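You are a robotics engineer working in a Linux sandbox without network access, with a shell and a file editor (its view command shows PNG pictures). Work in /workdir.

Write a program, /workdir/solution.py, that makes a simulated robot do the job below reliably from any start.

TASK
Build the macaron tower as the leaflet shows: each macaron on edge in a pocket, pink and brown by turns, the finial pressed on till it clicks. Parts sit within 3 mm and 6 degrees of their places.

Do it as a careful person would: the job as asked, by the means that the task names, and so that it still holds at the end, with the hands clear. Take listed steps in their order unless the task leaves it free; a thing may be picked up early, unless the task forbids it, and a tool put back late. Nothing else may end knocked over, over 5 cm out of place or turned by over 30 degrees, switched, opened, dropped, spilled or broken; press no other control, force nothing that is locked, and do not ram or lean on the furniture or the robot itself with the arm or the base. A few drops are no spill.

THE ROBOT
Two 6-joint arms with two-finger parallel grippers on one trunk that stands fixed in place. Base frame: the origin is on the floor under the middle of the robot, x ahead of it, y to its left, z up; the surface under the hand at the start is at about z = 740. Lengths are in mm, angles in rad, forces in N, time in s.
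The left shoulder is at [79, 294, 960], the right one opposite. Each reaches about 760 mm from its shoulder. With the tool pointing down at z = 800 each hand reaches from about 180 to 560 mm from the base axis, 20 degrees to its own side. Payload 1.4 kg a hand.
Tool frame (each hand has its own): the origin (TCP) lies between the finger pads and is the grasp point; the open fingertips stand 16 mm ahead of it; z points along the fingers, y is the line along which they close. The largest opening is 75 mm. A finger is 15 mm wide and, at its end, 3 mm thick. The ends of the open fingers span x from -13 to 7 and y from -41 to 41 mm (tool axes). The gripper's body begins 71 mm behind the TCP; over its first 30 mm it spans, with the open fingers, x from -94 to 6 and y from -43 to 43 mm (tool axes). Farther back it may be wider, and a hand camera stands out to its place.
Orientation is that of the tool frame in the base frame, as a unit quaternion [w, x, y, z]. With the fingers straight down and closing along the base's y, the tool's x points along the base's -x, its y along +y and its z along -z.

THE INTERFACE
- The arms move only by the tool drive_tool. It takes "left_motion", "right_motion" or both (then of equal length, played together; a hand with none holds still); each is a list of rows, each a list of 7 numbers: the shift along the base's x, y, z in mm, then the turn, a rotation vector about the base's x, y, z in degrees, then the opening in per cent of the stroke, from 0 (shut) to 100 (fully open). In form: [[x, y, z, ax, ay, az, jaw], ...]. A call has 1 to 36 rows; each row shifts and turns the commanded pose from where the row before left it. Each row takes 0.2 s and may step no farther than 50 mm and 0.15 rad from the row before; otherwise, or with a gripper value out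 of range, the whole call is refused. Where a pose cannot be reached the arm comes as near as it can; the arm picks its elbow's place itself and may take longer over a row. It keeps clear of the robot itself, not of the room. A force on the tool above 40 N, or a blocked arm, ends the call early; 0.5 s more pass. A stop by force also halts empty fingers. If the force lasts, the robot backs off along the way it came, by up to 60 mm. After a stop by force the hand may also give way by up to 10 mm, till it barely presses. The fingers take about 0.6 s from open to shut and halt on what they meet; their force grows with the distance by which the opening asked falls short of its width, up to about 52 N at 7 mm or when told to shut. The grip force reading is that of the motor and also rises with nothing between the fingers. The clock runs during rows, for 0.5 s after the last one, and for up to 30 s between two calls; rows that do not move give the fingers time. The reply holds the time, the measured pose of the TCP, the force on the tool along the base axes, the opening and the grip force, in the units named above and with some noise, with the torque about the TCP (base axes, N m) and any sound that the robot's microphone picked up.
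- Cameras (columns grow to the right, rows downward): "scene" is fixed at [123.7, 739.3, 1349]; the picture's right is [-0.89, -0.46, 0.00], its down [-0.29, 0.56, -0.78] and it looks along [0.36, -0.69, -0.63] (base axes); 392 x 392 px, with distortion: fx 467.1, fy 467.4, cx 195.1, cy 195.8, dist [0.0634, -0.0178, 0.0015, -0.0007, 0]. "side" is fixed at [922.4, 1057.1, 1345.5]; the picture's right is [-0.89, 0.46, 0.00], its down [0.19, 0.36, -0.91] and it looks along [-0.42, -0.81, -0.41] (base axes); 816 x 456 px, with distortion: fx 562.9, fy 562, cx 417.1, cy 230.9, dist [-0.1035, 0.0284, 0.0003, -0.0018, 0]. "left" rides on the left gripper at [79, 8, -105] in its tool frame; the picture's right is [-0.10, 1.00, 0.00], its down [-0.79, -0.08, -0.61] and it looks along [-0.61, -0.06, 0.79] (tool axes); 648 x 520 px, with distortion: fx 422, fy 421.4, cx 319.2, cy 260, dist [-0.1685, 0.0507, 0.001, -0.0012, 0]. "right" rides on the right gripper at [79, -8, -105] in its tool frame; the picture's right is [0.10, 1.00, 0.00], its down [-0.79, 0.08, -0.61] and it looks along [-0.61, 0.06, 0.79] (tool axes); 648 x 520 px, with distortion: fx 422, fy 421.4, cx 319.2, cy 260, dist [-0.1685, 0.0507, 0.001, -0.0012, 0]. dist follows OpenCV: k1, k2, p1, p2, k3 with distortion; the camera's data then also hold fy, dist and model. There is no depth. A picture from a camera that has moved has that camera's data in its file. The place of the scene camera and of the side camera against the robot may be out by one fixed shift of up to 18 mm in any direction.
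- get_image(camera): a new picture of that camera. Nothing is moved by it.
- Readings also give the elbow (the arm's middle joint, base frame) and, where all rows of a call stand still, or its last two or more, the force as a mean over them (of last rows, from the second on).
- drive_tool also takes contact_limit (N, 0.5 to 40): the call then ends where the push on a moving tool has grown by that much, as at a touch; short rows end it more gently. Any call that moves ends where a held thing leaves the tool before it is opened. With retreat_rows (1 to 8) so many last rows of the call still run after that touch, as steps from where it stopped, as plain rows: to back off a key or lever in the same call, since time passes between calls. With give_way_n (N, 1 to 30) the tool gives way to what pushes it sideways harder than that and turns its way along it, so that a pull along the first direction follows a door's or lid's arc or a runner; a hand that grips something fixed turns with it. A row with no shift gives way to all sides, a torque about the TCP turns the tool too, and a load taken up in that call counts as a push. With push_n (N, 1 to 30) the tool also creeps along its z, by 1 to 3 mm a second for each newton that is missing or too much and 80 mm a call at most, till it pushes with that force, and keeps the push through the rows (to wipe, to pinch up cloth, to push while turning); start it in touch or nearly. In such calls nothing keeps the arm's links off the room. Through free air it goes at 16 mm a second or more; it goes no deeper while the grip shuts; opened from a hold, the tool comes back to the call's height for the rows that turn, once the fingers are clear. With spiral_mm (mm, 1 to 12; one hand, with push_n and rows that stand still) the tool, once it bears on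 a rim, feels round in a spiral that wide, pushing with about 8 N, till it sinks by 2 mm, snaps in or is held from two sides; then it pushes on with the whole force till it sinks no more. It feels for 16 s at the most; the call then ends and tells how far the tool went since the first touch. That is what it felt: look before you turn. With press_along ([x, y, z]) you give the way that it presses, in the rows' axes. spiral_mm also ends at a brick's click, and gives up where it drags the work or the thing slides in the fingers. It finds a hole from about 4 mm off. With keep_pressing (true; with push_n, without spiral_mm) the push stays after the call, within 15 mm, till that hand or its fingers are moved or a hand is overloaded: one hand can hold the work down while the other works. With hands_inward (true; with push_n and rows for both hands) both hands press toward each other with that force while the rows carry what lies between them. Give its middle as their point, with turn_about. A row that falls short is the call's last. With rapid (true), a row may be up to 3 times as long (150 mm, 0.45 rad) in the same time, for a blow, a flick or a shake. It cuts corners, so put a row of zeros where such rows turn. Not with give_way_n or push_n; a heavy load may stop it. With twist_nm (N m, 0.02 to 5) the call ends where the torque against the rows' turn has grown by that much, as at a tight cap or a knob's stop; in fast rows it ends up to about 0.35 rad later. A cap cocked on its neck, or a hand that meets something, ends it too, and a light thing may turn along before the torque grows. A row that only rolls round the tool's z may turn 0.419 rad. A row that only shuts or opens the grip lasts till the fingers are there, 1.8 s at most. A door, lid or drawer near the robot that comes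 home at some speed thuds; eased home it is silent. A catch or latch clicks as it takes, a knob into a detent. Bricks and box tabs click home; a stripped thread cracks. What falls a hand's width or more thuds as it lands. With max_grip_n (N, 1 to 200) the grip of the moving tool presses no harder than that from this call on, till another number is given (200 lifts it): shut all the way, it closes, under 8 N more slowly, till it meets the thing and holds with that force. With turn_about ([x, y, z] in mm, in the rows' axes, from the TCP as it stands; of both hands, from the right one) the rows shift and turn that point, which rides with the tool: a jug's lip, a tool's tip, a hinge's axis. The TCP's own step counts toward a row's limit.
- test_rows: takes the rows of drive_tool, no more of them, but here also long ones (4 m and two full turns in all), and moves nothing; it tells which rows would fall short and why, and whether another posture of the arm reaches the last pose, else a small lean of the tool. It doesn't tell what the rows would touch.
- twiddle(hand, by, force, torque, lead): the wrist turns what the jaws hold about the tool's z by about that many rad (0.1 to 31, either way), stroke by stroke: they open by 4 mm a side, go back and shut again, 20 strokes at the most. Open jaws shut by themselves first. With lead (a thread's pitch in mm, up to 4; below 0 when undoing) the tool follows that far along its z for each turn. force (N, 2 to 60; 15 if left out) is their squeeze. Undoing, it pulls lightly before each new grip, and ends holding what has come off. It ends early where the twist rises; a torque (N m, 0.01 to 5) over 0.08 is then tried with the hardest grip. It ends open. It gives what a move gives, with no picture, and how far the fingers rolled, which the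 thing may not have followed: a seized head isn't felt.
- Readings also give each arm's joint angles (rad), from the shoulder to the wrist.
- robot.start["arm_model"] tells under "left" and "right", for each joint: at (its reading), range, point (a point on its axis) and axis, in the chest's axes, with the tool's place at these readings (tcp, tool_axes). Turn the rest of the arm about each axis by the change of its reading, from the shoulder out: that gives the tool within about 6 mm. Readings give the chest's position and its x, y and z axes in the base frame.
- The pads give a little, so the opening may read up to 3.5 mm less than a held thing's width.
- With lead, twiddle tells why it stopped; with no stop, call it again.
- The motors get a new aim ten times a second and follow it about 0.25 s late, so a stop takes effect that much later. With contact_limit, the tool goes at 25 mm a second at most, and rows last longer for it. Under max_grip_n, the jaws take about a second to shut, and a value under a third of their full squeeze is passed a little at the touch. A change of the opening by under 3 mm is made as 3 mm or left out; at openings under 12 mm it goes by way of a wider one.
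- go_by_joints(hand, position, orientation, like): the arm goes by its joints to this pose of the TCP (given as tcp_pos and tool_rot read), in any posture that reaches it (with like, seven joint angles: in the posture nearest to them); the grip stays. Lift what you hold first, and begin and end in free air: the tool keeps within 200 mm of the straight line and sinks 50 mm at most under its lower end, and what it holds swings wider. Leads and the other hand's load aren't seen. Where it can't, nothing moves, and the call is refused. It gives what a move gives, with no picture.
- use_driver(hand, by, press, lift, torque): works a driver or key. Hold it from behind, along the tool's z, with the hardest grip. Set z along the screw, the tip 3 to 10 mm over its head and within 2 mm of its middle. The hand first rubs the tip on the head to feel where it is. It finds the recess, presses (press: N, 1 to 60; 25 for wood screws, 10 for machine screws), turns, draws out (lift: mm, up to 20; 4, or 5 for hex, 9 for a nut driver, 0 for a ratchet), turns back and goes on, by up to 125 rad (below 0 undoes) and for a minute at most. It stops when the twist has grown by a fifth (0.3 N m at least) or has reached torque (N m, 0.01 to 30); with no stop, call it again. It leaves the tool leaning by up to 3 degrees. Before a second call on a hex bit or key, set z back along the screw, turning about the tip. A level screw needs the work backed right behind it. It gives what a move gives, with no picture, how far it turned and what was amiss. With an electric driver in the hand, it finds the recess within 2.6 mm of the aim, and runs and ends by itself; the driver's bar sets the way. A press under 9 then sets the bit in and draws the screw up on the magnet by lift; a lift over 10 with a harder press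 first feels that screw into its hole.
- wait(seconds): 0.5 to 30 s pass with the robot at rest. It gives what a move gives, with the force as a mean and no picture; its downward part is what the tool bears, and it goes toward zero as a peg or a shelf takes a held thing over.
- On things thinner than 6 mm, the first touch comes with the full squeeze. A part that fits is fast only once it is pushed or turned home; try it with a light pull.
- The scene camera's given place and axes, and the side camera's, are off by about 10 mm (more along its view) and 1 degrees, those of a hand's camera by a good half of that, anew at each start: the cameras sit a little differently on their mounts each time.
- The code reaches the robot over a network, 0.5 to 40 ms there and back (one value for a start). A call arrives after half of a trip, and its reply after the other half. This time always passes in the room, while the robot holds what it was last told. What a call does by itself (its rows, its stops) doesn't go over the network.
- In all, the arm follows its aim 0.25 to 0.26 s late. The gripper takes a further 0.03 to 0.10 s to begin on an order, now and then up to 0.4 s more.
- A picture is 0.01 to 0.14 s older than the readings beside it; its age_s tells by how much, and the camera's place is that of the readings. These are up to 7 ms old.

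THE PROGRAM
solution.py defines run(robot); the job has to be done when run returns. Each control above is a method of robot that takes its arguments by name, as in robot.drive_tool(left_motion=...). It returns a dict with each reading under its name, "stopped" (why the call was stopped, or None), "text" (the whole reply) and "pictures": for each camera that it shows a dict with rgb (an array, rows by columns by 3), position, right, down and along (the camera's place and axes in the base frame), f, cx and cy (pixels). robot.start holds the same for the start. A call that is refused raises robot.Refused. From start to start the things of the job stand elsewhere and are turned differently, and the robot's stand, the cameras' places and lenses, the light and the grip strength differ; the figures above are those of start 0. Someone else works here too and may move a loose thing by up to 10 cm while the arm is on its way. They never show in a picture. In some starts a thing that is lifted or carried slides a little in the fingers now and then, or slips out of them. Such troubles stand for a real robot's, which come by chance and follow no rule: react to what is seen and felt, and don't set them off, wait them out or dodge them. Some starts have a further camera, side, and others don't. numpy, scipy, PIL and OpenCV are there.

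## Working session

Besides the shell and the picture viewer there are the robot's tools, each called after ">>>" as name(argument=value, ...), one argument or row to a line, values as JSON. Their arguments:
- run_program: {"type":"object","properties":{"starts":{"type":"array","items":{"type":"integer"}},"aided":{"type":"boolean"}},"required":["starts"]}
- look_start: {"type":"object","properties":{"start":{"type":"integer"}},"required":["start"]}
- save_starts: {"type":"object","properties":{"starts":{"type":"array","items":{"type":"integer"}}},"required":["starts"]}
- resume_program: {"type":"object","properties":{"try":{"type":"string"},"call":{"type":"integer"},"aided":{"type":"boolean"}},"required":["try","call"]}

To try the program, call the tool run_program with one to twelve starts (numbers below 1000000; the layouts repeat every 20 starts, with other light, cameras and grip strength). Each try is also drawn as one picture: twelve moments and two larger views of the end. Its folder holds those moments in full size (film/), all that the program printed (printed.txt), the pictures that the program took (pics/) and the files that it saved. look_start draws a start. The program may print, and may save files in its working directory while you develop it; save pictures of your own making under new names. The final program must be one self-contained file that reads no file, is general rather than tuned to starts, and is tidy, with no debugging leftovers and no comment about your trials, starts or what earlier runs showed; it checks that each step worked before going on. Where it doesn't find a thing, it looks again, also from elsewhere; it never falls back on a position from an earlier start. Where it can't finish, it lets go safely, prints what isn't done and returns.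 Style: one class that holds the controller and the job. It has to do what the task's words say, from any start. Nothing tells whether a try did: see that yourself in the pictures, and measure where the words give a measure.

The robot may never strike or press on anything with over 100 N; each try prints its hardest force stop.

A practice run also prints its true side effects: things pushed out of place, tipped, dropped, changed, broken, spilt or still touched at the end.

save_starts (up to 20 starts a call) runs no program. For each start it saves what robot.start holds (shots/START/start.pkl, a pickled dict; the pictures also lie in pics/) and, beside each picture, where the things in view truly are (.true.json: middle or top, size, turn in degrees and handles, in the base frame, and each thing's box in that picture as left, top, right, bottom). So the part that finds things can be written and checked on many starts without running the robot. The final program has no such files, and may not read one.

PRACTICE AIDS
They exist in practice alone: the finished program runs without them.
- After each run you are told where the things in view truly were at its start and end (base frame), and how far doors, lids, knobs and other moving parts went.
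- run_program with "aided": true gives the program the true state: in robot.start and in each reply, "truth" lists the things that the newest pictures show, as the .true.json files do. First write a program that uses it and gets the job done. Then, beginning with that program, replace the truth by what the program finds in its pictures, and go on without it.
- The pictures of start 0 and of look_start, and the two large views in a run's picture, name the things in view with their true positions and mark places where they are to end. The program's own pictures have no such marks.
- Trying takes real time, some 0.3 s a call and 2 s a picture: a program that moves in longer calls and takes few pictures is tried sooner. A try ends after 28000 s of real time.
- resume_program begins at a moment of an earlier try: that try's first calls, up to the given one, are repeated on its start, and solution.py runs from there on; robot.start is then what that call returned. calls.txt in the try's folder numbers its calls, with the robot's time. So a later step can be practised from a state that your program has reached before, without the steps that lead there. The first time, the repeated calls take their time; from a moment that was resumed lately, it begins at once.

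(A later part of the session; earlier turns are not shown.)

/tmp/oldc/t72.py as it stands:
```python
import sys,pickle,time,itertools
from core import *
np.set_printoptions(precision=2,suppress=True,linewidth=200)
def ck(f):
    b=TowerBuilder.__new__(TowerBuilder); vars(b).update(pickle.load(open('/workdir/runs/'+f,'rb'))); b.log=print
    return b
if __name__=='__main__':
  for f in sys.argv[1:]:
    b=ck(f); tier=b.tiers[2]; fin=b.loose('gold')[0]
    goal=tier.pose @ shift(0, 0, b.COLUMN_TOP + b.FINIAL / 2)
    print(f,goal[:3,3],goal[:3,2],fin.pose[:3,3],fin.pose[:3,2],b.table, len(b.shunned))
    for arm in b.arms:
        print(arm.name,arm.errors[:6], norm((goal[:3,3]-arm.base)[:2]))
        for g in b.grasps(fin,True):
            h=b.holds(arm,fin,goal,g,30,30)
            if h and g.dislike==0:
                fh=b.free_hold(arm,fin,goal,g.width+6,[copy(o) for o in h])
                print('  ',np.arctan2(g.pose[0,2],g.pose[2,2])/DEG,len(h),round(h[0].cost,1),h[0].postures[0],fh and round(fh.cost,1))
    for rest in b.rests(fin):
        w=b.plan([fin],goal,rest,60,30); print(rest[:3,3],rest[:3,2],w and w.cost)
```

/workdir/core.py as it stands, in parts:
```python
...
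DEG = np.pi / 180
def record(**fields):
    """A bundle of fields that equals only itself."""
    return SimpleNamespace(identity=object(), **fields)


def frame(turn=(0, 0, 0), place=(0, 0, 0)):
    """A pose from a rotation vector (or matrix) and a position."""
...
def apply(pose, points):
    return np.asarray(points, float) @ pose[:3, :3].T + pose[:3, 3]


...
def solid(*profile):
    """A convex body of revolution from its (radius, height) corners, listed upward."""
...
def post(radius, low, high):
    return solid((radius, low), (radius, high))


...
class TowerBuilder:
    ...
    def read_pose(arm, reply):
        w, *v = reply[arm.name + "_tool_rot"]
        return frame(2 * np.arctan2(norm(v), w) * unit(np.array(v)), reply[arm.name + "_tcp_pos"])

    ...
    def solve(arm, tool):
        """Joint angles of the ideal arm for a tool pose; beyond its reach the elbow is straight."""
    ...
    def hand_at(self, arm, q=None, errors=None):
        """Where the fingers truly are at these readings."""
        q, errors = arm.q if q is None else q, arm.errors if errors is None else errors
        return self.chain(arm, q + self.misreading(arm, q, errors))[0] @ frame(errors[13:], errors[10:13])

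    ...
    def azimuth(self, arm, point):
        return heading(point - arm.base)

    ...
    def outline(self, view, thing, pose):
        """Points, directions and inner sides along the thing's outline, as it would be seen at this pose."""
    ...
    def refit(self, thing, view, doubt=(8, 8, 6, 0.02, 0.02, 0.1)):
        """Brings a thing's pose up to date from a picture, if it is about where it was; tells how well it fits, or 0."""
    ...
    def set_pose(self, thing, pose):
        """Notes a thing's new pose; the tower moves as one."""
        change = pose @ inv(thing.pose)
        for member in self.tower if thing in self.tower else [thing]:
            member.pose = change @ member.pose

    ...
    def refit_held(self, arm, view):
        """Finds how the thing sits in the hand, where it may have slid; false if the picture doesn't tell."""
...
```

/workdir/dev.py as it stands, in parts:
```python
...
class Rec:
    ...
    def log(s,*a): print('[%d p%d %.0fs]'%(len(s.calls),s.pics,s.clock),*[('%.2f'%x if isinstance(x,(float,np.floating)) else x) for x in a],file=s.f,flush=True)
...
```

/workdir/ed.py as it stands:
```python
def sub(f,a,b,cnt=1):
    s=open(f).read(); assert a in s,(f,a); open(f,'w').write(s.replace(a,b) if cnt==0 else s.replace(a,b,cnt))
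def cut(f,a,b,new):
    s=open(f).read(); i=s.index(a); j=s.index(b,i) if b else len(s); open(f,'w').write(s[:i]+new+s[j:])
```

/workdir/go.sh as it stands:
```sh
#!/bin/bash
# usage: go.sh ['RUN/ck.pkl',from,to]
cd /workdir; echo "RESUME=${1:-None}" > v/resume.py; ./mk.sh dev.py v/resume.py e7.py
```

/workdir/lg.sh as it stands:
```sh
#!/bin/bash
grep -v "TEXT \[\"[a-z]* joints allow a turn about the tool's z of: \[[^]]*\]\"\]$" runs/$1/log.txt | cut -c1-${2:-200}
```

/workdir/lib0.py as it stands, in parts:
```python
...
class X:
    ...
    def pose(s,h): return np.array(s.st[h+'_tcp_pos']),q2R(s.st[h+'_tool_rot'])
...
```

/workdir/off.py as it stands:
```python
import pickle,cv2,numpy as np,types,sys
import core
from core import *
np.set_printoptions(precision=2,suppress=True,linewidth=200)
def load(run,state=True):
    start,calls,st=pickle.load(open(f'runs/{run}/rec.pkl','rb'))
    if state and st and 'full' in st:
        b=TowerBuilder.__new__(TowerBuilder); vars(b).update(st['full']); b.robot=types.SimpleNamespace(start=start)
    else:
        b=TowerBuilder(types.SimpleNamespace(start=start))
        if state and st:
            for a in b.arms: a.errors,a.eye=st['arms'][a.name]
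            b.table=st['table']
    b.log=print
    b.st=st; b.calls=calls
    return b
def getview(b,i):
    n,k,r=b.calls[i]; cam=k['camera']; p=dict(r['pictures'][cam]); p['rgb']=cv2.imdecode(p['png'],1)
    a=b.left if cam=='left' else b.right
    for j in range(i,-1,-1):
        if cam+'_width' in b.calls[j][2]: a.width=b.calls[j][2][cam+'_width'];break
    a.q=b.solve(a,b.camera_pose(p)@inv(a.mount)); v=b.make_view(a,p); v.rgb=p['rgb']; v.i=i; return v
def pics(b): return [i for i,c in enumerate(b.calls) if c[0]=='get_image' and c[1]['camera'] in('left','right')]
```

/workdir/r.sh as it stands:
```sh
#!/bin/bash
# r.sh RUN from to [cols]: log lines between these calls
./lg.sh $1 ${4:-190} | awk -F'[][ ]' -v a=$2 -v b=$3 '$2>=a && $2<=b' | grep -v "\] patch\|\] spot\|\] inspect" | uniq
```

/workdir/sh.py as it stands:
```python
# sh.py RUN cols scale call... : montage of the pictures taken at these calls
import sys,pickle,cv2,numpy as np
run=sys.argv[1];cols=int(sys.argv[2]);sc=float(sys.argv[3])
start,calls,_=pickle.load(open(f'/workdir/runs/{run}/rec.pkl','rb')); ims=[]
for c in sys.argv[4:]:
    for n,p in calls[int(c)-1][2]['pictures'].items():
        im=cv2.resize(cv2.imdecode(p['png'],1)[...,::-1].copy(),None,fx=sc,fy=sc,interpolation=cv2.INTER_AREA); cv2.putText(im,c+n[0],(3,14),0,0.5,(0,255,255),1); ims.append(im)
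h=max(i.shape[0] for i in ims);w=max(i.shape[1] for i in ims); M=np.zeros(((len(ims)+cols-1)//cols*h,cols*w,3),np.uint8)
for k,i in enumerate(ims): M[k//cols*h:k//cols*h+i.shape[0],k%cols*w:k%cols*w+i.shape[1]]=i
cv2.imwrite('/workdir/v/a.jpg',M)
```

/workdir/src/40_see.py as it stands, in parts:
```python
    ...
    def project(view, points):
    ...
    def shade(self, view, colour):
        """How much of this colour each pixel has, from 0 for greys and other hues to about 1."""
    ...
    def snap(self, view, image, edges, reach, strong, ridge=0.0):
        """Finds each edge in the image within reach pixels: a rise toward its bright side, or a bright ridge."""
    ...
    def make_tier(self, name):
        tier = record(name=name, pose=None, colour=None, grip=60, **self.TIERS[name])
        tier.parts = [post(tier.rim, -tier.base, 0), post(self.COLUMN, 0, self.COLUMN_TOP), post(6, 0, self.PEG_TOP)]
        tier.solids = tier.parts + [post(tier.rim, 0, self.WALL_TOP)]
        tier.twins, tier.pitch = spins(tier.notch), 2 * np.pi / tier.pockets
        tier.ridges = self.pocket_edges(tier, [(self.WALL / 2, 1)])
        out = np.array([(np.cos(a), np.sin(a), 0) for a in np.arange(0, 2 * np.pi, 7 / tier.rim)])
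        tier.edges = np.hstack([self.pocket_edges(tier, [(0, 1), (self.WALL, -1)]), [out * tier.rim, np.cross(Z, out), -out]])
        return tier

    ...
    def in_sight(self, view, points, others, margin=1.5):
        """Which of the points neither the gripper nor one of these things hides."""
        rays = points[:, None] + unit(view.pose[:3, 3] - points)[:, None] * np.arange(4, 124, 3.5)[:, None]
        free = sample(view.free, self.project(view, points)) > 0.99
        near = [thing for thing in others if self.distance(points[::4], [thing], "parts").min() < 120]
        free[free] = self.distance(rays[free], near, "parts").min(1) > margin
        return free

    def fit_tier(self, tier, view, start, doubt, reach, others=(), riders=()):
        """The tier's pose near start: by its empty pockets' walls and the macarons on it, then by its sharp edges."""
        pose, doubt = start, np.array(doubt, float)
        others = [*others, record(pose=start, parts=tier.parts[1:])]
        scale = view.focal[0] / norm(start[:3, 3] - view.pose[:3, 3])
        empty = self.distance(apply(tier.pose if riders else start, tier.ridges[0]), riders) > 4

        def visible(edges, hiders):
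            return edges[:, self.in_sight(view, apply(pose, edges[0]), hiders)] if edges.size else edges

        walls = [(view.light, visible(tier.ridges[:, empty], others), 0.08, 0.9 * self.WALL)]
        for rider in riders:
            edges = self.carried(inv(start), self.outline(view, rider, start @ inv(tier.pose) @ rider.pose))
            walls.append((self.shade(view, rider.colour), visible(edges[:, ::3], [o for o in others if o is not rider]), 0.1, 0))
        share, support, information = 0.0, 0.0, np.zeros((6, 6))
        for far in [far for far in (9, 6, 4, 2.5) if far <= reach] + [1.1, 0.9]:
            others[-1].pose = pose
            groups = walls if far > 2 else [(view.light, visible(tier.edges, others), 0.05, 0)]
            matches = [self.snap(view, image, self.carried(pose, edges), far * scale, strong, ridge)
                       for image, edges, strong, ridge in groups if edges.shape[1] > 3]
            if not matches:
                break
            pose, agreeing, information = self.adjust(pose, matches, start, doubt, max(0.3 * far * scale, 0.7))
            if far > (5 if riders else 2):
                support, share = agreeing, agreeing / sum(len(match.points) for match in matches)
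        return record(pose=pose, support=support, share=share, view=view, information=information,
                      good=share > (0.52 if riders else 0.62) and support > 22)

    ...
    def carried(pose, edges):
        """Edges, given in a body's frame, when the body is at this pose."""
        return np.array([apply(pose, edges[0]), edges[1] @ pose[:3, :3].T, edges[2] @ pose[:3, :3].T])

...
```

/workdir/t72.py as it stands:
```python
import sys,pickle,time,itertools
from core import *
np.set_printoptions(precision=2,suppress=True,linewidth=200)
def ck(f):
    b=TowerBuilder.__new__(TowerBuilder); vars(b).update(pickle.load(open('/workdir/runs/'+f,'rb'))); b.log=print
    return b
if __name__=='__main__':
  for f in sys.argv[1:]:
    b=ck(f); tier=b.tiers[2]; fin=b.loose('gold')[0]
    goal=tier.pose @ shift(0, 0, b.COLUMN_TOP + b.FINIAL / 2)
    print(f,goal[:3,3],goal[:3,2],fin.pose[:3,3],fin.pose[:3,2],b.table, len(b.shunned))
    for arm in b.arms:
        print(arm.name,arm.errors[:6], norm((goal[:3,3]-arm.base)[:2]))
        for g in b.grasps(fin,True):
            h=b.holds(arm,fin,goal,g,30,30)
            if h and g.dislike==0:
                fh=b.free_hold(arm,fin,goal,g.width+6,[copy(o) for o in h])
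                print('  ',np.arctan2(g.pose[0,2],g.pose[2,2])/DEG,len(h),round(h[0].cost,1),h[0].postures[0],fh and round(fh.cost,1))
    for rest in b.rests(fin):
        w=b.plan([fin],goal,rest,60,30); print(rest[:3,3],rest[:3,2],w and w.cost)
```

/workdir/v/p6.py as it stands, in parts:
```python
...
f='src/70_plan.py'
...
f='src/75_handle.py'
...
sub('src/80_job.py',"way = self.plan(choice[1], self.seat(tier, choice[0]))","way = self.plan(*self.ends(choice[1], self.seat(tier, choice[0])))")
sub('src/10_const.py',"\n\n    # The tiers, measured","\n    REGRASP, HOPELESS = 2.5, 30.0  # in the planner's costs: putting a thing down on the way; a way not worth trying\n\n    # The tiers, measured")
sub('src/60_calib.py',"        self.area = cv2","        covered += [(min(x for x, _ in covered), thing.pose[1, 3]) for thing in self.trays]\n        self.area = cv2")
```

```bash
cd /workdir; ./r.sh 042_start102 464 503 190 | head -24; ./r.sh 042_start108 400 418 190 | head -24; ./r.sh 042_start100 270 345 170 | grep -v "pressed 1 \|held" | head -12; python3 sh.py 042_start102 3 0.66 477 479 481 483 489 597;
```

```text
[465 p106 852s] took small tier [ 2.26  0.29  0.8   0.2  -0.41  0.22] 20.70 52.20
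[467 p107 857s] refit medium tier 45 0.91 [-4.33  0.1  -0.3  -1.07 -3.16 -0.82]
[467 p107 857s] held small tier 49 0.94 [-0.39  0.06  1.35 -0.11 -0.11 -0.17] 20.70
[471 p108 862s] held small tier 50 0.95 [-0.07  0.02  0.05 -0.09 -0.04 -0.02] 20.70
[476 p108 867s] pressed 7 [ 4.97  1.93 10.44  0.5  -1.43 -0.61] [0.1, 0.3, 8.7] 20.70
[477 p108 869s] pressed 1 [ 4.49  1.17 11.24  0.3  -1.09 -0.55] [-0.6, 0.2, 0.8] 20.70
[480 p109 871s] held small tier 51 0.96 [-0.01  0.01  0.01 -0.01  0.01 -0.03] 20.70
[485 p109 876s] pressed 7 [ 4.35  3.81 10.67  0.92 -1.51 -0.06] [0.6, 2.1, 9.5] 20.70
[486 p109 878s] pressed 1 [ 3.67  3.13 11.68  0.79 -1.16  0.15] [-5.8, -5.2, -1.5] 20.70
[489 p110 880s] held small tier 51 0.96 [ 0.02 -0.   -0.02 -0.02  0.01 -0.01] 20.70
[494 p110 886s] pressed 7 [ 5.35  2.54 10.77  0.99 -1.46 -0.26] [1.2, 3.0, 8.8] 20.70
[495 p110 887s] pressed 1 [ 4.08  1.48 11.87  0.68 -1.03 -0.24] [-4.6, -4.6, -1.4] 20.70
[498 p111 890s] held small tier 51 0.97 [ 0.01  0.   -0.03 -0.06  0.04 -0.02] 20.70
[503 p111 895s] pressed 7 [ 5.09  3.51 10.83  1.46 -1.71 -0.3 ] [0.5, 3.1, 8.7] 20.70
[401 p89 657s] refit medium tier 164 0.96 [ 0.79 -0.91  1.13  0.08  0.14 -0.2 ]
[401 p89 657s] examine green macaron [(93, 0.95), (44, 0.43), (48, 0.46)]
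[401 p89 657s] RESULT [-0.13 -1.05  0.45] [-0.   -0.61]
[403 p90 663s] refit medium tier 170 0.99 [-0.77  2.86 -1.42 -0.27 -0.43  0.19]
[403 p90 663s] examine green macaron [(43, 0.88), (21, 0.48), (27, 0.66)]
[403 p90 663s] examine green macaron [(43, 0.93), (22, 0.48), (30, 0.58)]
[403 p90 663s] examine green macaron [(80, 0.95), (16, 1.0), (51, 0.68)]
[403 p90 663s] RESULT [0.57 0.79 0.45] [-2.12 -0.07]
[403 p90 663s] examine green macaron [(96, 0.97), (64, 0.58), (53, 0.49)]
[403 p90 663s] RESULT [0.88 1.94 1.07] [-1.98  0.47]
[403 p90 663s] examine green macaron [(75, 0.76), (48, 0.44), (53, 0.49)]
[403 p90 663s] RESULT [-0.07 -1.13 -0.98] [0.74 1.22]
[403 p90 663s] examine green macaron [(96, 0.91), (68, 0.63), (43, 0.43)]
[403 p90 663s] RESULT [-0.74 -1.19 -0.17] [-1.28 -0.82]
[405 p91 667s] refit medium tier 166 1.00 [ 0.96 -0.62  0.21 -0.62 -0.34 -0.33]
[405 p91 667s] examine green macaron [(98, 0.99), (42, 0.39), (61, 0.58)]
[405 p91 667s] RESULT [-1.48  2.62  1.58] [0.58 0.28]
[405 p91 667s] examine green macaron [(49, 0.86), (36, 0.95), (36, 0.81)]
[405 p91 667s] RESULT [ 1.8  -1.5   0.27] [-0.19  0.89]
[405 p91 667s] DONE medium [366.13  88.22 769.41]
[405 p91 667s] STACKED [ 283.14  113.39 -136.24] [-0.1  0.2] -5.78
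[405 p91 667s] WAY right small tier [ 600.57 -106.87  745.07] 9.91 22.00 [ 0.33  1.05  1.06  0.48  1.39 -0.29] [0.93 0.53 1.41 0.62 1.64 0.15] False False
[407 p92 679s] refit small tier 39 1.00 [-2.24  1.75 -0.6   0.13  0.32 -0.13]
[412 p92 685s] took small tier [ 0.69  0.69 -0.22  0.21  0.11  0.23] 20.90 54.10
[270 p64 510s] refit large tier 83 0.86 [-3.56 -7.02 -0.91 -2.19  0.36 -1.13]
[279 p65 521s] pressed 7 [-0.02  0.28 12.33 -0.01 -0.25  0.  ] [1.9, -2.5, 6.3] 21.10
[288 p66 530s] pressed 7 [ 0.86  0.07 12.43  0.07 -0.19 -0.06] [2.9, -6.5, 7.8] 21.10
[297 p67 538s] pressed 7 [ 0.87 -0.17 12.17 -0.14 -0.3   0.13] [-2.9, 1.4, 4.7] 21.10
[306 p68 547s] pressed 7 [ 1.02  0.09 12.24  0.03 -0.55 -0.27] [3.1, -5.2, 7.6] 21.10
[315 p69 556s] pressed 7 [ 0.35  0.03 11.85  0.12 -0.09  0.29] [-5.8, 4.0, 4.6] 21.10
[324 p70 565s] pressed 7 [ 0.12 -0.51 12.34  0.03  0.27 -0.08] [2.8, -5.6, 8.5] 21.10
[333 p71 573s] pressed 7 [ 0.67  0.32  0.66 -0.07 -0.22  0.35] [1.5, -2.3, 6.4] 21.10
[337 p72 577s] refit medium tier 112 1.00 [-0.75  1.02  1.63  2.19 -0.85 -0.05]
[337 p72 577s] STACKED [ 1.04 -0.66  1.66] [0.12 2.34] 0.19
[337 p72 577s] DONE stackm [375.73  31.23 766.28]
[337 p72 577s] WAY right green macaron [ 359.68 -194.52  764.87] 1.71 22.00 [ 0.46  0.55  2.01  0.62  1.61 -1.06] [0.58 0.89 1.13 1.08 1.35 1.99] False False
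```

```bash
cd /workdir; ./r.sh 042_start102 597 720 170 | grep -v "held\|rival" | head -60; python3 sh.py 042_start102 2 0.9 467 471 597; cp v/a.jpg v/b.jpg; python3 sh.py 042_start100 1 0.9 270; python3 - <<'E'
import cv2
a=cv2.imread('/workdir/v/b.jpg'); b=cv2.imread('/workdir/v/a.jpg'); a[-b.shape[0]:,-b.shape[1]:]=b; cv2.imwrite('/workdir/v/a.jpg',a)
E
```

```text
[597 p122 992s] refit small tier 14 1.00 [ 1.52 -2.97  3.35 -1.67  1.19 -3.64]
[597 p122 992s] TROUBLE the small tier isn't where it was
[651 p146 1105s] STACKED [ 0. -0.  0.] [-0.  0.] 0.15
[651 p146 1105s] DONE stacks [434.96  27.89 768.83]
[651 p146 1105s] WAY right yellow macaron [ 498.11 -201.16  766.34] 0.28 22.00 [ 0.32  0.92  1.32  0.91  1.61 -1.35] [0.26 0.58 1.99 0.58 1.46 1.72] False False
[653 p147 1120s] refit yellow macaron 98 1.00 [ 0.12  3.26  0.3  -0.04  0.66  0.26]
[658 p147 1126s] took yellow macaron [ 0.   -0.39 -1.39  0.1   0.35  0.16] 21.40 2.70
[668 p149 1144s] refit yellow macaron 97 0.99 [-0.18 -6.09 -1.47 -0.6   0.19 -0.73]
[668 p149 1144s] WAY left yellow macaron [ 380.13 -153.17  767.03] 6.27 41.00 [ 1.14  1.16  0.92  0.9   1.88 -1.96] [ 0.79  0.69  1.24  1.1   1.93 -1.73] False False
[671 p150 1160s] refit yellow macaron 98 1.00 [-3.82 -2.31  1.23  0.11 -0.8   0.6 ]
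[678 p150 1168s] TROUBLE the left hand doesn't get down to the yellow macaron
[686 p153 1192s] STUDIED [ 376.31 -155.48  768.26] [] []
[686 p153 1192s] WAY left yellow macaron [ 381.84 -152.88  767.75] 7.06 41.00 [ 1.21  1.13  1.11  0.66  2.14 -1.94] [ 0.87  0.71  1.35  1.    2.19 -1.65] False False
[689 p154 1216s] refit yellow macaron 95 1.00 [-6.28 -3.2  -0.85 -0.03  0.25  0.9 ]
[694 p154 1224s] took yellow macaron [ 0.58 -1.68  0.06  0.07 -0.21 -0.18] 40.50 6.70
[696 p155 1228s] refit small tier 15 0.94 [ 1.1  -5.6  -3.29  0.28  0.96  1.27]
[696 p155 1228s] TROUBLE the small tier isn't where it was
[706 p156 1247s] refit small tier 56 1.00 [-0.02  0.02  0.03 -0.    0.02 -0.  ]
[706 p156 1247s] WAY left yellow macaron [ 375.26 -157.76  767.65] 7.89 41.00 [ 1.15  1.18  0.87  0.92  1.88 -1.94] [ 0.77  0.73  1.18  1.13  1.89 -1.74] False False
[708 p157 1256s] refit yellow macaron 97 1.00 [ 0.96  5.65  0.43  0.08 -0.71 -0.21]
[713 p157 1263s] took yellow macaron [ 0.05 -1.07 -1.12 -0.28 -0.02 -0.27] 40.60 5.80
[715 p158 1268s] refit small tier 25 1.00 [-3.67 -1.52 -1.48  0.37 -0.26  0.09]
[719 p159 1271s] refit small tier 19 1.00 [-0.45 -1.22  0.47 -1.34  0.34 -0.02]
```

View /workdir/v/a.jpg

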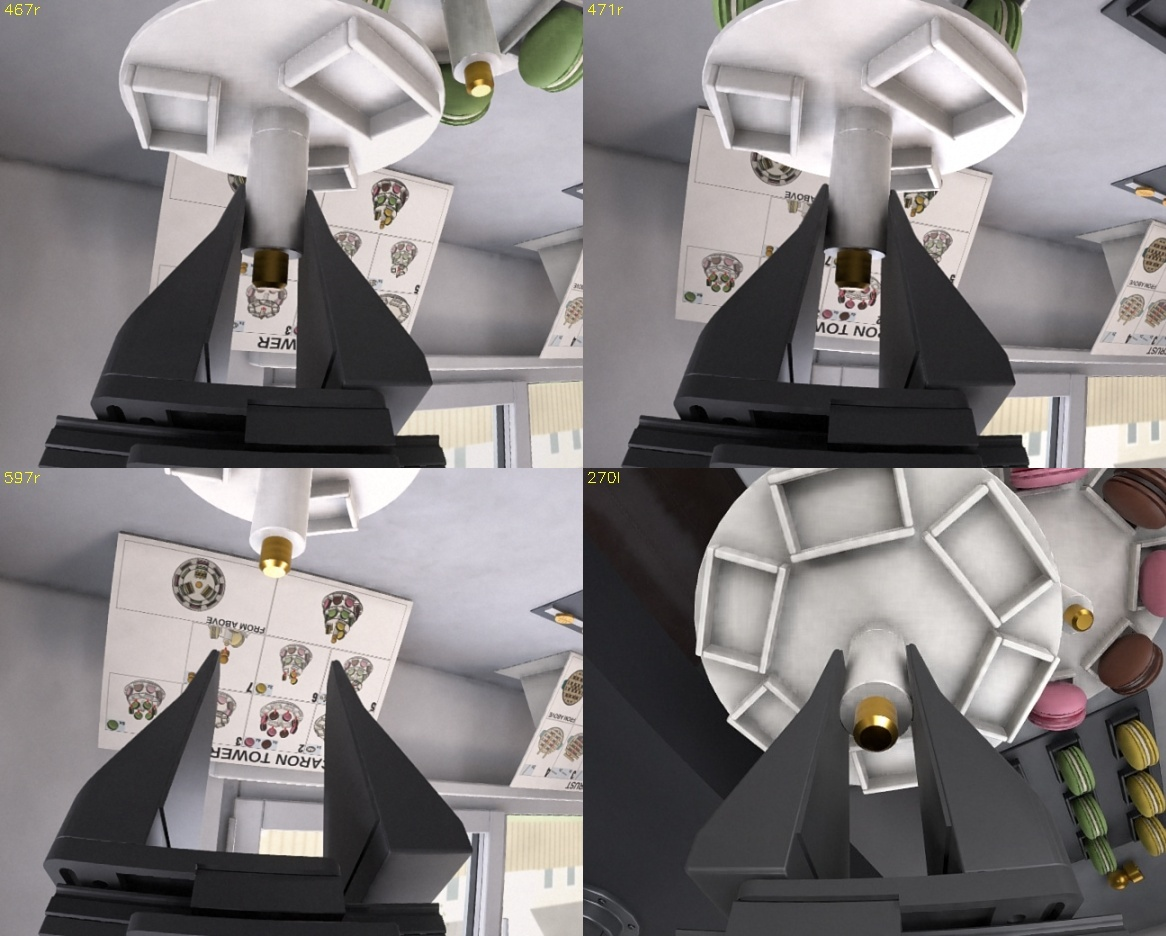

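```bash
cd /workdir; export OMP_NUM_THREADS=1; cp core.py /tmp/oldc/core.py; python3 - <<'E'
import sys; sys.path.insert(0,'/workdir')
from ed import *
sub('src/40_see.py','''        tier.solids = tier.parts + [post(tier.rim, 0, self.WALL_TOP)]
''','''        tier.solids = tier.parts + [post(tier.rim, 0, self.WALL_TOP)]
        tier.peg = record(parts=[solid((6, self.COLUMN_TOP), (6, self.PEG_TOP - 2), (4, self.PEG_TOP))])
''')
sub('src/40_see.py','''        share, support, information = 0.0, 0.0, np.zeros((6, 6))
''','''        peg = (self.shade(view, "gold"), visible(self.carried(inv(start), self.outline(view, tier.peg, start)), others[:-1]), 0.1, 0)
        share, support, information = 0.0, 0.0, np.zeros((6, 6))
''')
sub('src/40_see.py','''for image, edges, strong, ridge in groups if''','''for image, edges, strong, ridge in groups + [peg] if''')
E
./go.sh; cat > t84.py <<'E'
# peg aim error of the stacking look
import sys,re,glob,pickle
from off import *
from t72 import ck
res=[]
for run in sys.argv[1:]:
    try: r=load(run,False)
    except Exception as e: continue
    L=open(f'runs/{run}/log.txt').read().split('\n')
    for k,(pre,over) in enumerate((('large','overm'),('medium','overs'))):
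        fs=sorted(glob.glob(f'runs/{run}/ck_{over}_*'),key=lambda f:int(f.split('_')[-1][:-4]))
        if not fs: continue
        n=int(fs[-1].split('_')[-1][:-4]); b=ck(fs[-1][5:]); b.log=lambda *a:0; b.calls=r.calls; b.robot=r.robot
        b0=ck(glob.glob(f'runs/{run}/ck_{pre}_*')[0][5:])
        for t in b.tiers:
            m=b.make_tier(t.name); vars(t).update({a:v for a,v in vars(m).items() if a not in('pose','identity')})
        below,tier,arm=b.tiers[k],b.tiers[k+1],b.way.arm
        tries=[(int(l[1:].split()[0]),float(re.findall(r'-?\d+\.\d*',l.split('pressed 7')[1])[2])) for l in L if 'pressed 7' in l and int(l[1:].split()[0])>n]
        m=next(i for i,t in enumerate(tries) if t[1]<7); c=tries[m][0]
        sunk=b.hand_at(arm,b.solve(arm,b.read_pose(arm,b.calls[c][2])))
        b.set_pose(below,b0.tiers[k].pose)
        v=getview(b,n-2); ok=b.refit(below,v); b.refit_held(arm,v)
        hole=apply(sunk@arm.grasp,(0,0,-4)); peg=apply(below.pose,(0,0,62))
        az=b.azimuth(arm,peg); e=apply(frame(-az*Z),hole-peg+[0,0,10]); res.append(e)
        print(run[-8:],over,arm.name[0],'tries',m+1,'ok %.2f'%ok,e,'tilt',below.pose[:2,2]/DEG,flush=True)
res=np.array(res); print('mean',res.mean(0),'rms',np.sqrt((res**2).mean(0)), 'over 2.5:',(norm(res[:,:2],axis=1)>2.5).sum(),'of',len(res))
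E
cp t84.py off.py t72.py /tmp/oldc/; ln -sfn /workdir/runs /tmp/oldc/runs; R="$(cd runs; ls -d 042_* 039_*)"; (cd /tmp/oldc; python3 t84.py $R > /workdir/v/p1.txt 2>&1) & python3 t84.py $R > v/p2.txt 2>&1; wait; paste <(cut -c1-75 v/p1.txt) <(cut -c26-100 v/p2.txt) | column -t -s$'\t'; tail -1 v/p1.txt;  tail -1 v/p2.txt
```

```text
mean [ 0.18  0.71 -0.08] rms [1.42 1.44 1.54] over 2.5: 10 of 47
mean [-0.75  0.52  0.6 ] rms [1.44 1.58 1.51] over 2.5: 14 of 47bash: column: command not found
```

```bash
cd /workdir; paste <(cut -c1-80 v/p1.txt | sed 's/start//; s/tries //; s/tilt//') <(cut -c26-100 v/p2.txt | sed 's/tilt//') | tr -s ' '
```

```text
_72 overm l 1 ok 0.97 [ 1.3 1.83 -0.15] [0.55 0.2 ]	ok 0.98 [ 0.98 2.52 -0. ] [ 0.35 -0.1 ]
_73 overm l 1 ok 0.99 [1.22 0.36 2.98] [-0.09 0.45]	ok 1.00 [0.91 0.39 3.33] [0.04 0.48]
_73 overs r 1 ok 1.00 [-0.35 -1.26 0.67] [0.28 0.12]	ok 1.00 [-0.57 -1.53 1.66] [ 0.2 -0.16]
_74 overm l 2 ok 1.00 [-1.41 1.22 -1.46] [ 0.58 -0.32]	ok 1.00 [-2.04 0.5 1.26] [0.06 0.3 ]
_74 overs r 1 ok 1.00 [ 0.84 -0.13 -1.31] [ 0.58 -0.14]	ok 1.00 [ 0.33 0.57 -0.64] [ 0.94 -0.4 ]
_75 overm l 5 ok 1.00 [-0.18 2.84 -0.9 ] [1.1 0.24]	ok 1.00 [-0.68 2.12 2. ] [0.41 0.12]
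_75 overs r 4 ok 0.99 [-0.92 1.59 2.85] [-0.03 0.14]	ok 0.99 [-1.56 1.58 1.78] [0.96 0.26]
_76 overm l 1 ok 0.96 [0.86 1.44 1.02] [0.84 0.31]	ok 0.97 [0.77 1.26 1.83] [0.66 0.19]
_76 overs l 1 ok 1.00 [0.4 0.18 0.69] [0.33 0.43]	ok 1.00 [0.78 0.29 0.82] [0.09 0.4 ]
_77 overm l 3 ok 1.00 [ 0.33 2.48 -0.8 ] [ 0.06 -0.03]	ok 0.99 [-0.01 2.61 0.46] [-0.01 0.36]
_77 overs r 1 ok 1.00 [-0.01 -0.83 0.62] [ 0.34 -0.01]	ok 0.98 [ 0.37 -1.47 -0.32] [-0.27 0.51]
_78 overm l 3 ok 0.94 [ 1.4 2.47 -0.05] [0.62 0.03]	ok 0.96 [0.31 2.93 2.38] [0.26 0.43]
_78 overs r 1 ok 0.99 [-0.5 0.67 -0.1 ] [0.6 0.43]	ok 1.00 [-0.3 1.09 0.1 ] [0.7 0.04]
_79 overm l 1 ok 0.99 [-0.46 2.55 -0.89] [ 0.32 -0.19]	ok 0.99 [-0.68 2.06 -0.17] [0.51 0.26]
_79 overs r 4 ok 0.89 [1.85 0.64 0.12] [ 0.22 -0.53]	ok 0.93 [-0.71 -0.58 1.36] [0.55 0.05]
_82 overm l 2 ok 0.99 [-2.05 -1.07 -2.83] [0.94 1.25]	ok 0.98 [-3.77 -0.88 0.45] [0.33 0.66]
_82 overs r 1 ok 0.81 [-0.4 1.51 1.49] [-0.3 -3.28]	ok 0.88 [-0.73 -0.58 0.03] [ 0.26 -0.33]
_83 overm l 1 ok 0.97 [ 0.24 -0.11 -0.12] [0.3 0.16]	ok 0.98 [-0.17 0.31 0.74] [0.1 0.17]
_83 overs r 1 ok 0.98 [ 0.55 -0.46 -0.84] [ 0.38 -0.63]	ok 1.00 [-2.11 -1.3 -0.39] [0.25 0.16]
_86 overm l 1 ok 0.98 [-1.12 1.7 -1.98] [-0.06 0.43]	ok 0.98 [-1.05 1.86 -1.49] [-0.29 0.58]
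_86 overs r 1 ok 1.00 [-1.58 0.62 -0.1 ] [ 0.48 -0.63]	ok 1.00 [-2.36 0.25 0.55] [ 0.64 -0.46]
_88 overm l 1 ok 0.93 [ 0.18 0.64 -0.38] [0.4 0.32]	ok 0.96 [-2.73 -1.46 4.61] [ 0.23 -0.51]
_88 overs r 1 ok 0.94 [ 2.13 -1.11 5.34] [ 1.32 -3.09]	ok 0.93 [-0.22 -1.77 1.28] [0.75 0.54]
100 overm l 7 ok 0.93 [-2.02 1.66 1.58] [0.85 2.32]	ok 0.62 [-2.31 -1.28 2.81] [1.93 4.02]
100 overs r 1 ok 1.00 [-0.5 0.07 -0.8 ] [ 0.17 -0.47]	ok 1.00 [-1.51 -0.89 0.39] [ 0.08 -0.11]
101 overm l 1 ok 0.99 [ 1.19 0.75 -0.2 ] [0.04 0.16]	ok 1.00 [1.15 0.73 0.08] [0. 0.25]
101 overs r 1 ok 1.00 [ 1. -0.13 -1.19] [-0.4 -0.06]	ok 1.00 [-2.54 1.56 0.57] [ 0.57 -0.73]
102 overm l 5 ok 0.99 [-1.46 2.52 -3.01] [0.29 0.41]	ok 0.99 [-1.36 2.3 -2.55] [0.15 0.62]
102 overs r 14 ok 0.92 [1.14 1.88 1.11] [-0.61 -3.64]	 ok 0.95 [-2.92 -1.49 1.09] [ 0.39 -0.15]
103 overm l 1 ok 0.97 [ 0.61 0.93 -0.86] [0.51 0.13]	ok 0.98 [ 0.62 1.32 -1.22] [ 0.24 -0.2 ]
103 overs r 1 ok 0.98 [4.55 0.56 2.35] [-1.24 -3.08]	ok 0.94 [ 0.05 -2.03 -1.03] [ 0.89 -0.04]
104 overm l 1 ok 0.86 [ 1.5 0.88 -1.18] [0.26 0.32]	ok 0.92 [-1.25 2.42 1.04] [0.3 0.12]
104 overs r 1 ok 1.00 [0.22 0.38 0.17] [0.72 0.24]	ok 1.00 [ 0.75 -0.6 0.41] [-0.19 0.65]
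105 overm l 2 ok 0.94 [-0.03 0.77 0.3 ] [0.12 0.82]	ok 0.78 [-0.01 1. -0.61] [0.05 0.38]
105 overs r 6 ok 0.99 [-1.85 0.73 -1.49] [ 0.17 -0.63]	ok 0.99 [-1.41 -0.25 0.64] [0.4 0.02]
106 overm l 1 ok 1.00 [ 0.52 0.57 -1.83] [-0.02 0.8 ]	ok 0.99 [ 0.28 1.47 -2.05] [-0.36 0.44]
106 overs r 1 ok 0.99 [-0.08 0.85 0.04] [ 0.36 -0.43]	ok 0.99 [-0.36 0.96 0.49] [ 0.36 -0.41]
107 overm l 5 ok 0.99 [-0.91 2.74 -0.38] [0.49 0.08]	ok 0.99 [-0.97 3.04 0.69] [0.1 0.33]
107 overs r 1 ok 0.90 [-1.01 0.44 -0.54] [ 0.43 -0.69]	ok 0.95 [-2.01 0.78 -0.47] [ 0.91 -0.34]
108 overm l 4 ok 1.00 [-2.07 -1.16 -0.37] [0.49 0.36]	ok 1.00 [-2.39 -0.92 0.45] [ 0.29 -0.01]
108 overs r 8 ok 0.97 [ 4.27 -3.63 -0.11] [-3.11 -1.69]	ok 0.95 [-0.79 -0.66 -0.3 ] [0.6 0.17]
109 overm l 1 ok 0.99 [ 1.01 0.66 -1.36] [-0.16 0.16]	ok 1.00 [ 0.67 0.34 -0.78] [0.06 0.42]
109 overs r 1 ok 0.99 [ 0.05 -0.7 0.56] [ 0.14 -0.34]	ok 0.99 [ 0.11 -1.11 -0.49] [-0.14 0.14]
110 overm l 1 ok 0.98 [-0.31 2.08 2.56] [0.03 1.13]	ok 0.99 [-1.18 4.53 3.15] [-0.88 0.3 ]
110 overs r 2 ok 1.00 [ 0.88 0.37 -1.28] [ 0.68 -1.03]	ok 1.00 [-0.78 0.94 2.8 ] [-0.09 -0.66]
111 overm l 5 ok 0.97 [-1.92 2.19 -1.82] [ 0.92 -0.05]	ok 0.99 [-2.66 1.2 1.16] [0.47 0.6 ]
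111 overs r 1 ok 0.99 [1.17 0.05 0.13] [ 0.32 -0.16]	ok 0.99 [0.78 0.3 0.33] [ 0.42 -0.04]
mean [ 0.18 0.71 -0.08] rms [1.42 1.44 1.54] over 2.5: 10 of 47	rms [1.44 1.58 1.51] over 2.5: 14 of 47
```

```bash
cd /workdir; export OMP_NUM_THREADS=1; cat > /tmp/oldc/t85.py <<'E'
import sys,re
from off import *
from t72 import ck
import glob
rows=[]
for run in sys.argv[1:]:
    r=load(run,False)
    L=open(f'runs/{run}/log.txt').read().split('\n')
    for k,(pre,name) in enumerate((('centre','large'),('stackm','medium'),('stacks','small'))):
        f=glob.glob(f'runs/{run}/ck_{pre}_*')
        if not f: continue
        b=ck(f[0][5:]); n=int(f[0].split('_')[-1][:-4]); b.log=lambda *a:0; b.calls=r.calls; b.robot=r.robot
        cs=[int(l[1:].split()[0]) for l in L if f'refit {name} tier' in l and int(l[1:].split()[0])>=n][:3]
        t=b.tiers[k]
        for c in cs:
            v=getview(b,c-1)
            if b.refit(t,v)<0.97: continue
            peg=record(parts=[solid((6,52),(6,62),(4,64))])
            e=b.outline(v,peg,t.pose); e=e[:,b.in_sight(v,e[0],[])]
            if e.shape[1]<20: continue
            own=apply(inv(t.pose),e[0]); sc=v.focal[0]/norm(e[0].mean(0)-v.pose[:3,3])
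            out=[]
            for im in (b.shade(v,'gold'),np.dstack([v.tint,0.6*v.grey])/35):
                m=b.snap(v,im,e,2*sc,0.1); d=-((m.pixels-b.project(v,m.points))*m.normals).sum(1)/sc
                for sel in (own[:,2]>63.5,(own[:,2]>53)&(own[:,2]<62.01),own[:,2]<52.3):
                    sel=sel&(m.weights>0.5); out.append(d[sel].mean() if sel.sum()>1 else np.nan)
            rows.append([k,*out])
rows=np.array(rows)
for k in range(3): s=rows[rows[:,0]==k][:,1:]; print(k,len(s),np.nanmedian(s,0),np.nanstd(s,0))
E
cd /tmp/oldc; python3 t85.py 042_start10{0,1,2,3,4,5,6,7,8,9}
```

```text
0 11 [  nan -0.04 -0.31   nan  0.05 -0.33] [ nan 0.18 0.23  nan 0.12 0.23]
1 11 [ 0.3  -0.14 -0.27  0.38 -0.04 -0.3 ] [0.   0.1  0.12 0.   0.08 0.11]
2 7 [ 0.46 -0.09 -0.45  0.49 -0.12 -0.42] [0.13 0.15 0.21 0.1  0.18 0.26]/tmp/oldc/t85.py:29: RuntimeWarning: All-NaN slice encountered
  for k in range(3): s=rows[rows[:,0]==k][:,1:]; print(k,len(s),np.nanmedian(s,0),np.nanstd(s,0))
numpy/lib/_nanfunctions_impl.py:2015: RuntimeWarning: Degrees of freedom <= 0 for slice.
  var = nanvar(a, axis=axis, dtype=dtype, out=out, ddof=ddof,
```

```bash
cd /workdir; export OMP_NUM_THREADS=1; python3 - <<'E'
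import sys; sys.path.insert(0,'/workdir')
from ed import *
sub('src/40_see.py','''        tier.peg = record(parts=[solid((6, self.COLUMN_TOP), (6, self.PEG_TOP - 2), (4, self.PEG_TOP))])
''','')
sub('src/40_see.py','self.outline(view, tier.peg, start)','self.outline(view, self.PEG, start)')
sub('src/10_const.py','''    ROCK = ''','''    PEG = record(parts=[solid((5.9, 52.5), (5.9, 62.6), (3.9, 64.6))])  # as its gold shows above the column
    ROCK = ''')
E
./go.sh; python3 t84.py $(cd runs; ls -d 042_*) > v/p2.txt 2>&1 &  python3 t84.py $(cd runs; ls -d 039_*) > v/p3.txt 2>&1; wait; cat v/p3.txt v/p2.txt | sed 's/start//; s/tries //; s/tilt//' | tr -s ' '
```

```text
_72 overm l 1 ok 0.98 [1.25 2.17 0.02] [0.45 0.14]
_73 overm l 1 ok 1.00 [1.02 0.18 3.58] [0.1 0.69]
_73 overs r 1 ok 1.00 [-0.57 -1.29 2.01] [ 0.17 -0.38]
_74 overm l 2 ok 1.00 [-1.92 0.58 1.63] [-0.16 0.39]
_74 overs r 1 ok 1.00 [ 0.37 0.34 -0.41] [ 0.75 -0.41]
_75 overm l 5 ok 1.00 [-0.48 2.08 2.32] [0.16 0.11]
_75 overs r 4 ok 0.99 [-0.86 1.7 1.7 ] [0.61 0.13]
_76 overm l 1 ok 0.97 [1.05 1.43 1.97] [0.44 0.07]
_76 overs l 1 ok 1.00 [0.61 0.36 1.09] [0.25 0.24]
_77 overm l 3 ok 0.99 [0.12 2.57 0.88] [-0.1 0.6]
_77 overs r 1 ok 0.98 [ 0.5 -1.02 -0.47] [-0.11 0.3 ]
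_78 overm l 3 ok 0.96 [1.66 2.84 1.05] [0.17 0.52]
_78 overs r 1 ok 1.00 [-0.11 1.01 0.29] [ 0.51 -0.12]
_79 overm l 1 ok 1.00 [-0.57 1.98 0.08] [0.48 0.45]
_79 overs r 4 ok 0.94 [ 0.83 -0.03 0.59] [ 0.35 -0.24]
_82 overm l 2 ok 0.99 [-3.94 -0.89 0.98] [0.18 0.62]
_82 overs r 1 ok 0.88 [ 0.48 -0.72 -0.23] [-0.1 -0.49]
_83 overm l 1 ok 0.98 [0.14 0.25 0.85] [-0.01 0.35]
_83 overs r 1 ok 1.00 [-0.48 -0.66 -1.26] [ 0.31 -0.11]
_86 overm l 1 ok 0.97 [-0.94 1.74 -1.14] [-0.34 0.81]
_86 overs r 1 ok 1.00 [-1.8 0.36 0.4 ] [ 0.56 -0.69]
_88 overm l 1 ok 0.97 [-2.09 -1.03 4.06] [ 0.09 -0.41]
_88 overs r 1 ok 0.93 [ 2.14 -0.71 -0.32] [ 0.37 -0.04]
mean [-0.16 0.58 0.86] rms [1.36 1.37 1.57] over 2.5: 4 of 23
100 overm l 7 ok 0.63 [-2.3 -1.24 2.92] [1.87 4.03]
100 overs r 1 ok 1.00 [-0.43 -0.48 -0.38] [-0.16 -0.53]
101 overm l 1 ok 0.99 [1.28 0.56 0.31] [0.02 0.46]
101 overs r 1 ok 1.00 [-1.23 1.51 -0.09] [ 0.32 -0.73]
102 overm l 5 ok 0.99 [-1.28 2.39 -2.22] [-0.06 0.68]
102 overs r 14 ok 0.94 [-0.79 -1.27 -0.15] [ 0.27 -0.47]
103 overm l 1 ok 0.98 [ 0.74 1.31 -0.65] [0.27 0.1 ]
103 overs r 1 ok 0.93 [ 1.67 -2.62 -1.88] [0.62 0.04]
104 overm l 1 ok 0.91 [ 0.92 0.9 -1.29] [0.35 0.14]
104 overs r 1 ok 1.00 [ 1.06 -0.46 0.6 ] [-0.28 0.4 ]
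105 overm l 2 ok 0.85 [ 0.25 0.95 -0.3 ] [-0.04 0.66]
105 overs r 6 ok 0.99 [-1.74 -0.24 0.47] [0.53 0.14]
106 overm l 1 ok 0.99 [ 0.56 1.07 -2.23] [-0.31 0.61]
106 overs r 1 ok 0.99 [-0.23 1.07 0.52] [ 0.28 -0.54]
107 overm l 5 ok 0.99 [-0.81 2.91 1. ] [-0.03 0.53]
107 overs r 1 ok 0.94 [-0.09 0.16 -2.07] [ 0.6 -0.39]
108 overm l 4 ok 1.00 [-2.27 -1.04 0.69] [ 0.15 -0.03]
108 overs r 8 ok 0.95 [ 0.86 0.14 -1.4 ] [ 0.69 -0.07]
109 overm l 1 ok 1.00 [ 0.88 0.21 -0.62] [-0. 0.62]
109 overs r 1 ok 0.99 [ 0.1 -0.92 0.01] [-0.04 -0.05]
110 overm l 1 ok 0.99 [-0.98 4.04 3.03] [-0.7 0.49]
110 overs r 2 ok 1.00 [-0.72 0.87 3.1 ] [-0.26 -0.67]
111 overm l 5 ok 0.99 [-2.04 1.27 0.72] [0.33 0.69]
111 overs r 1 ok 0.99 [ 0.95 -0.12 0.44] [ 0.16 -0.04]
mean [-0.24 0.46 0.02] rms [1.18 1.5 1.48] over 2.5: 5 of 24
```

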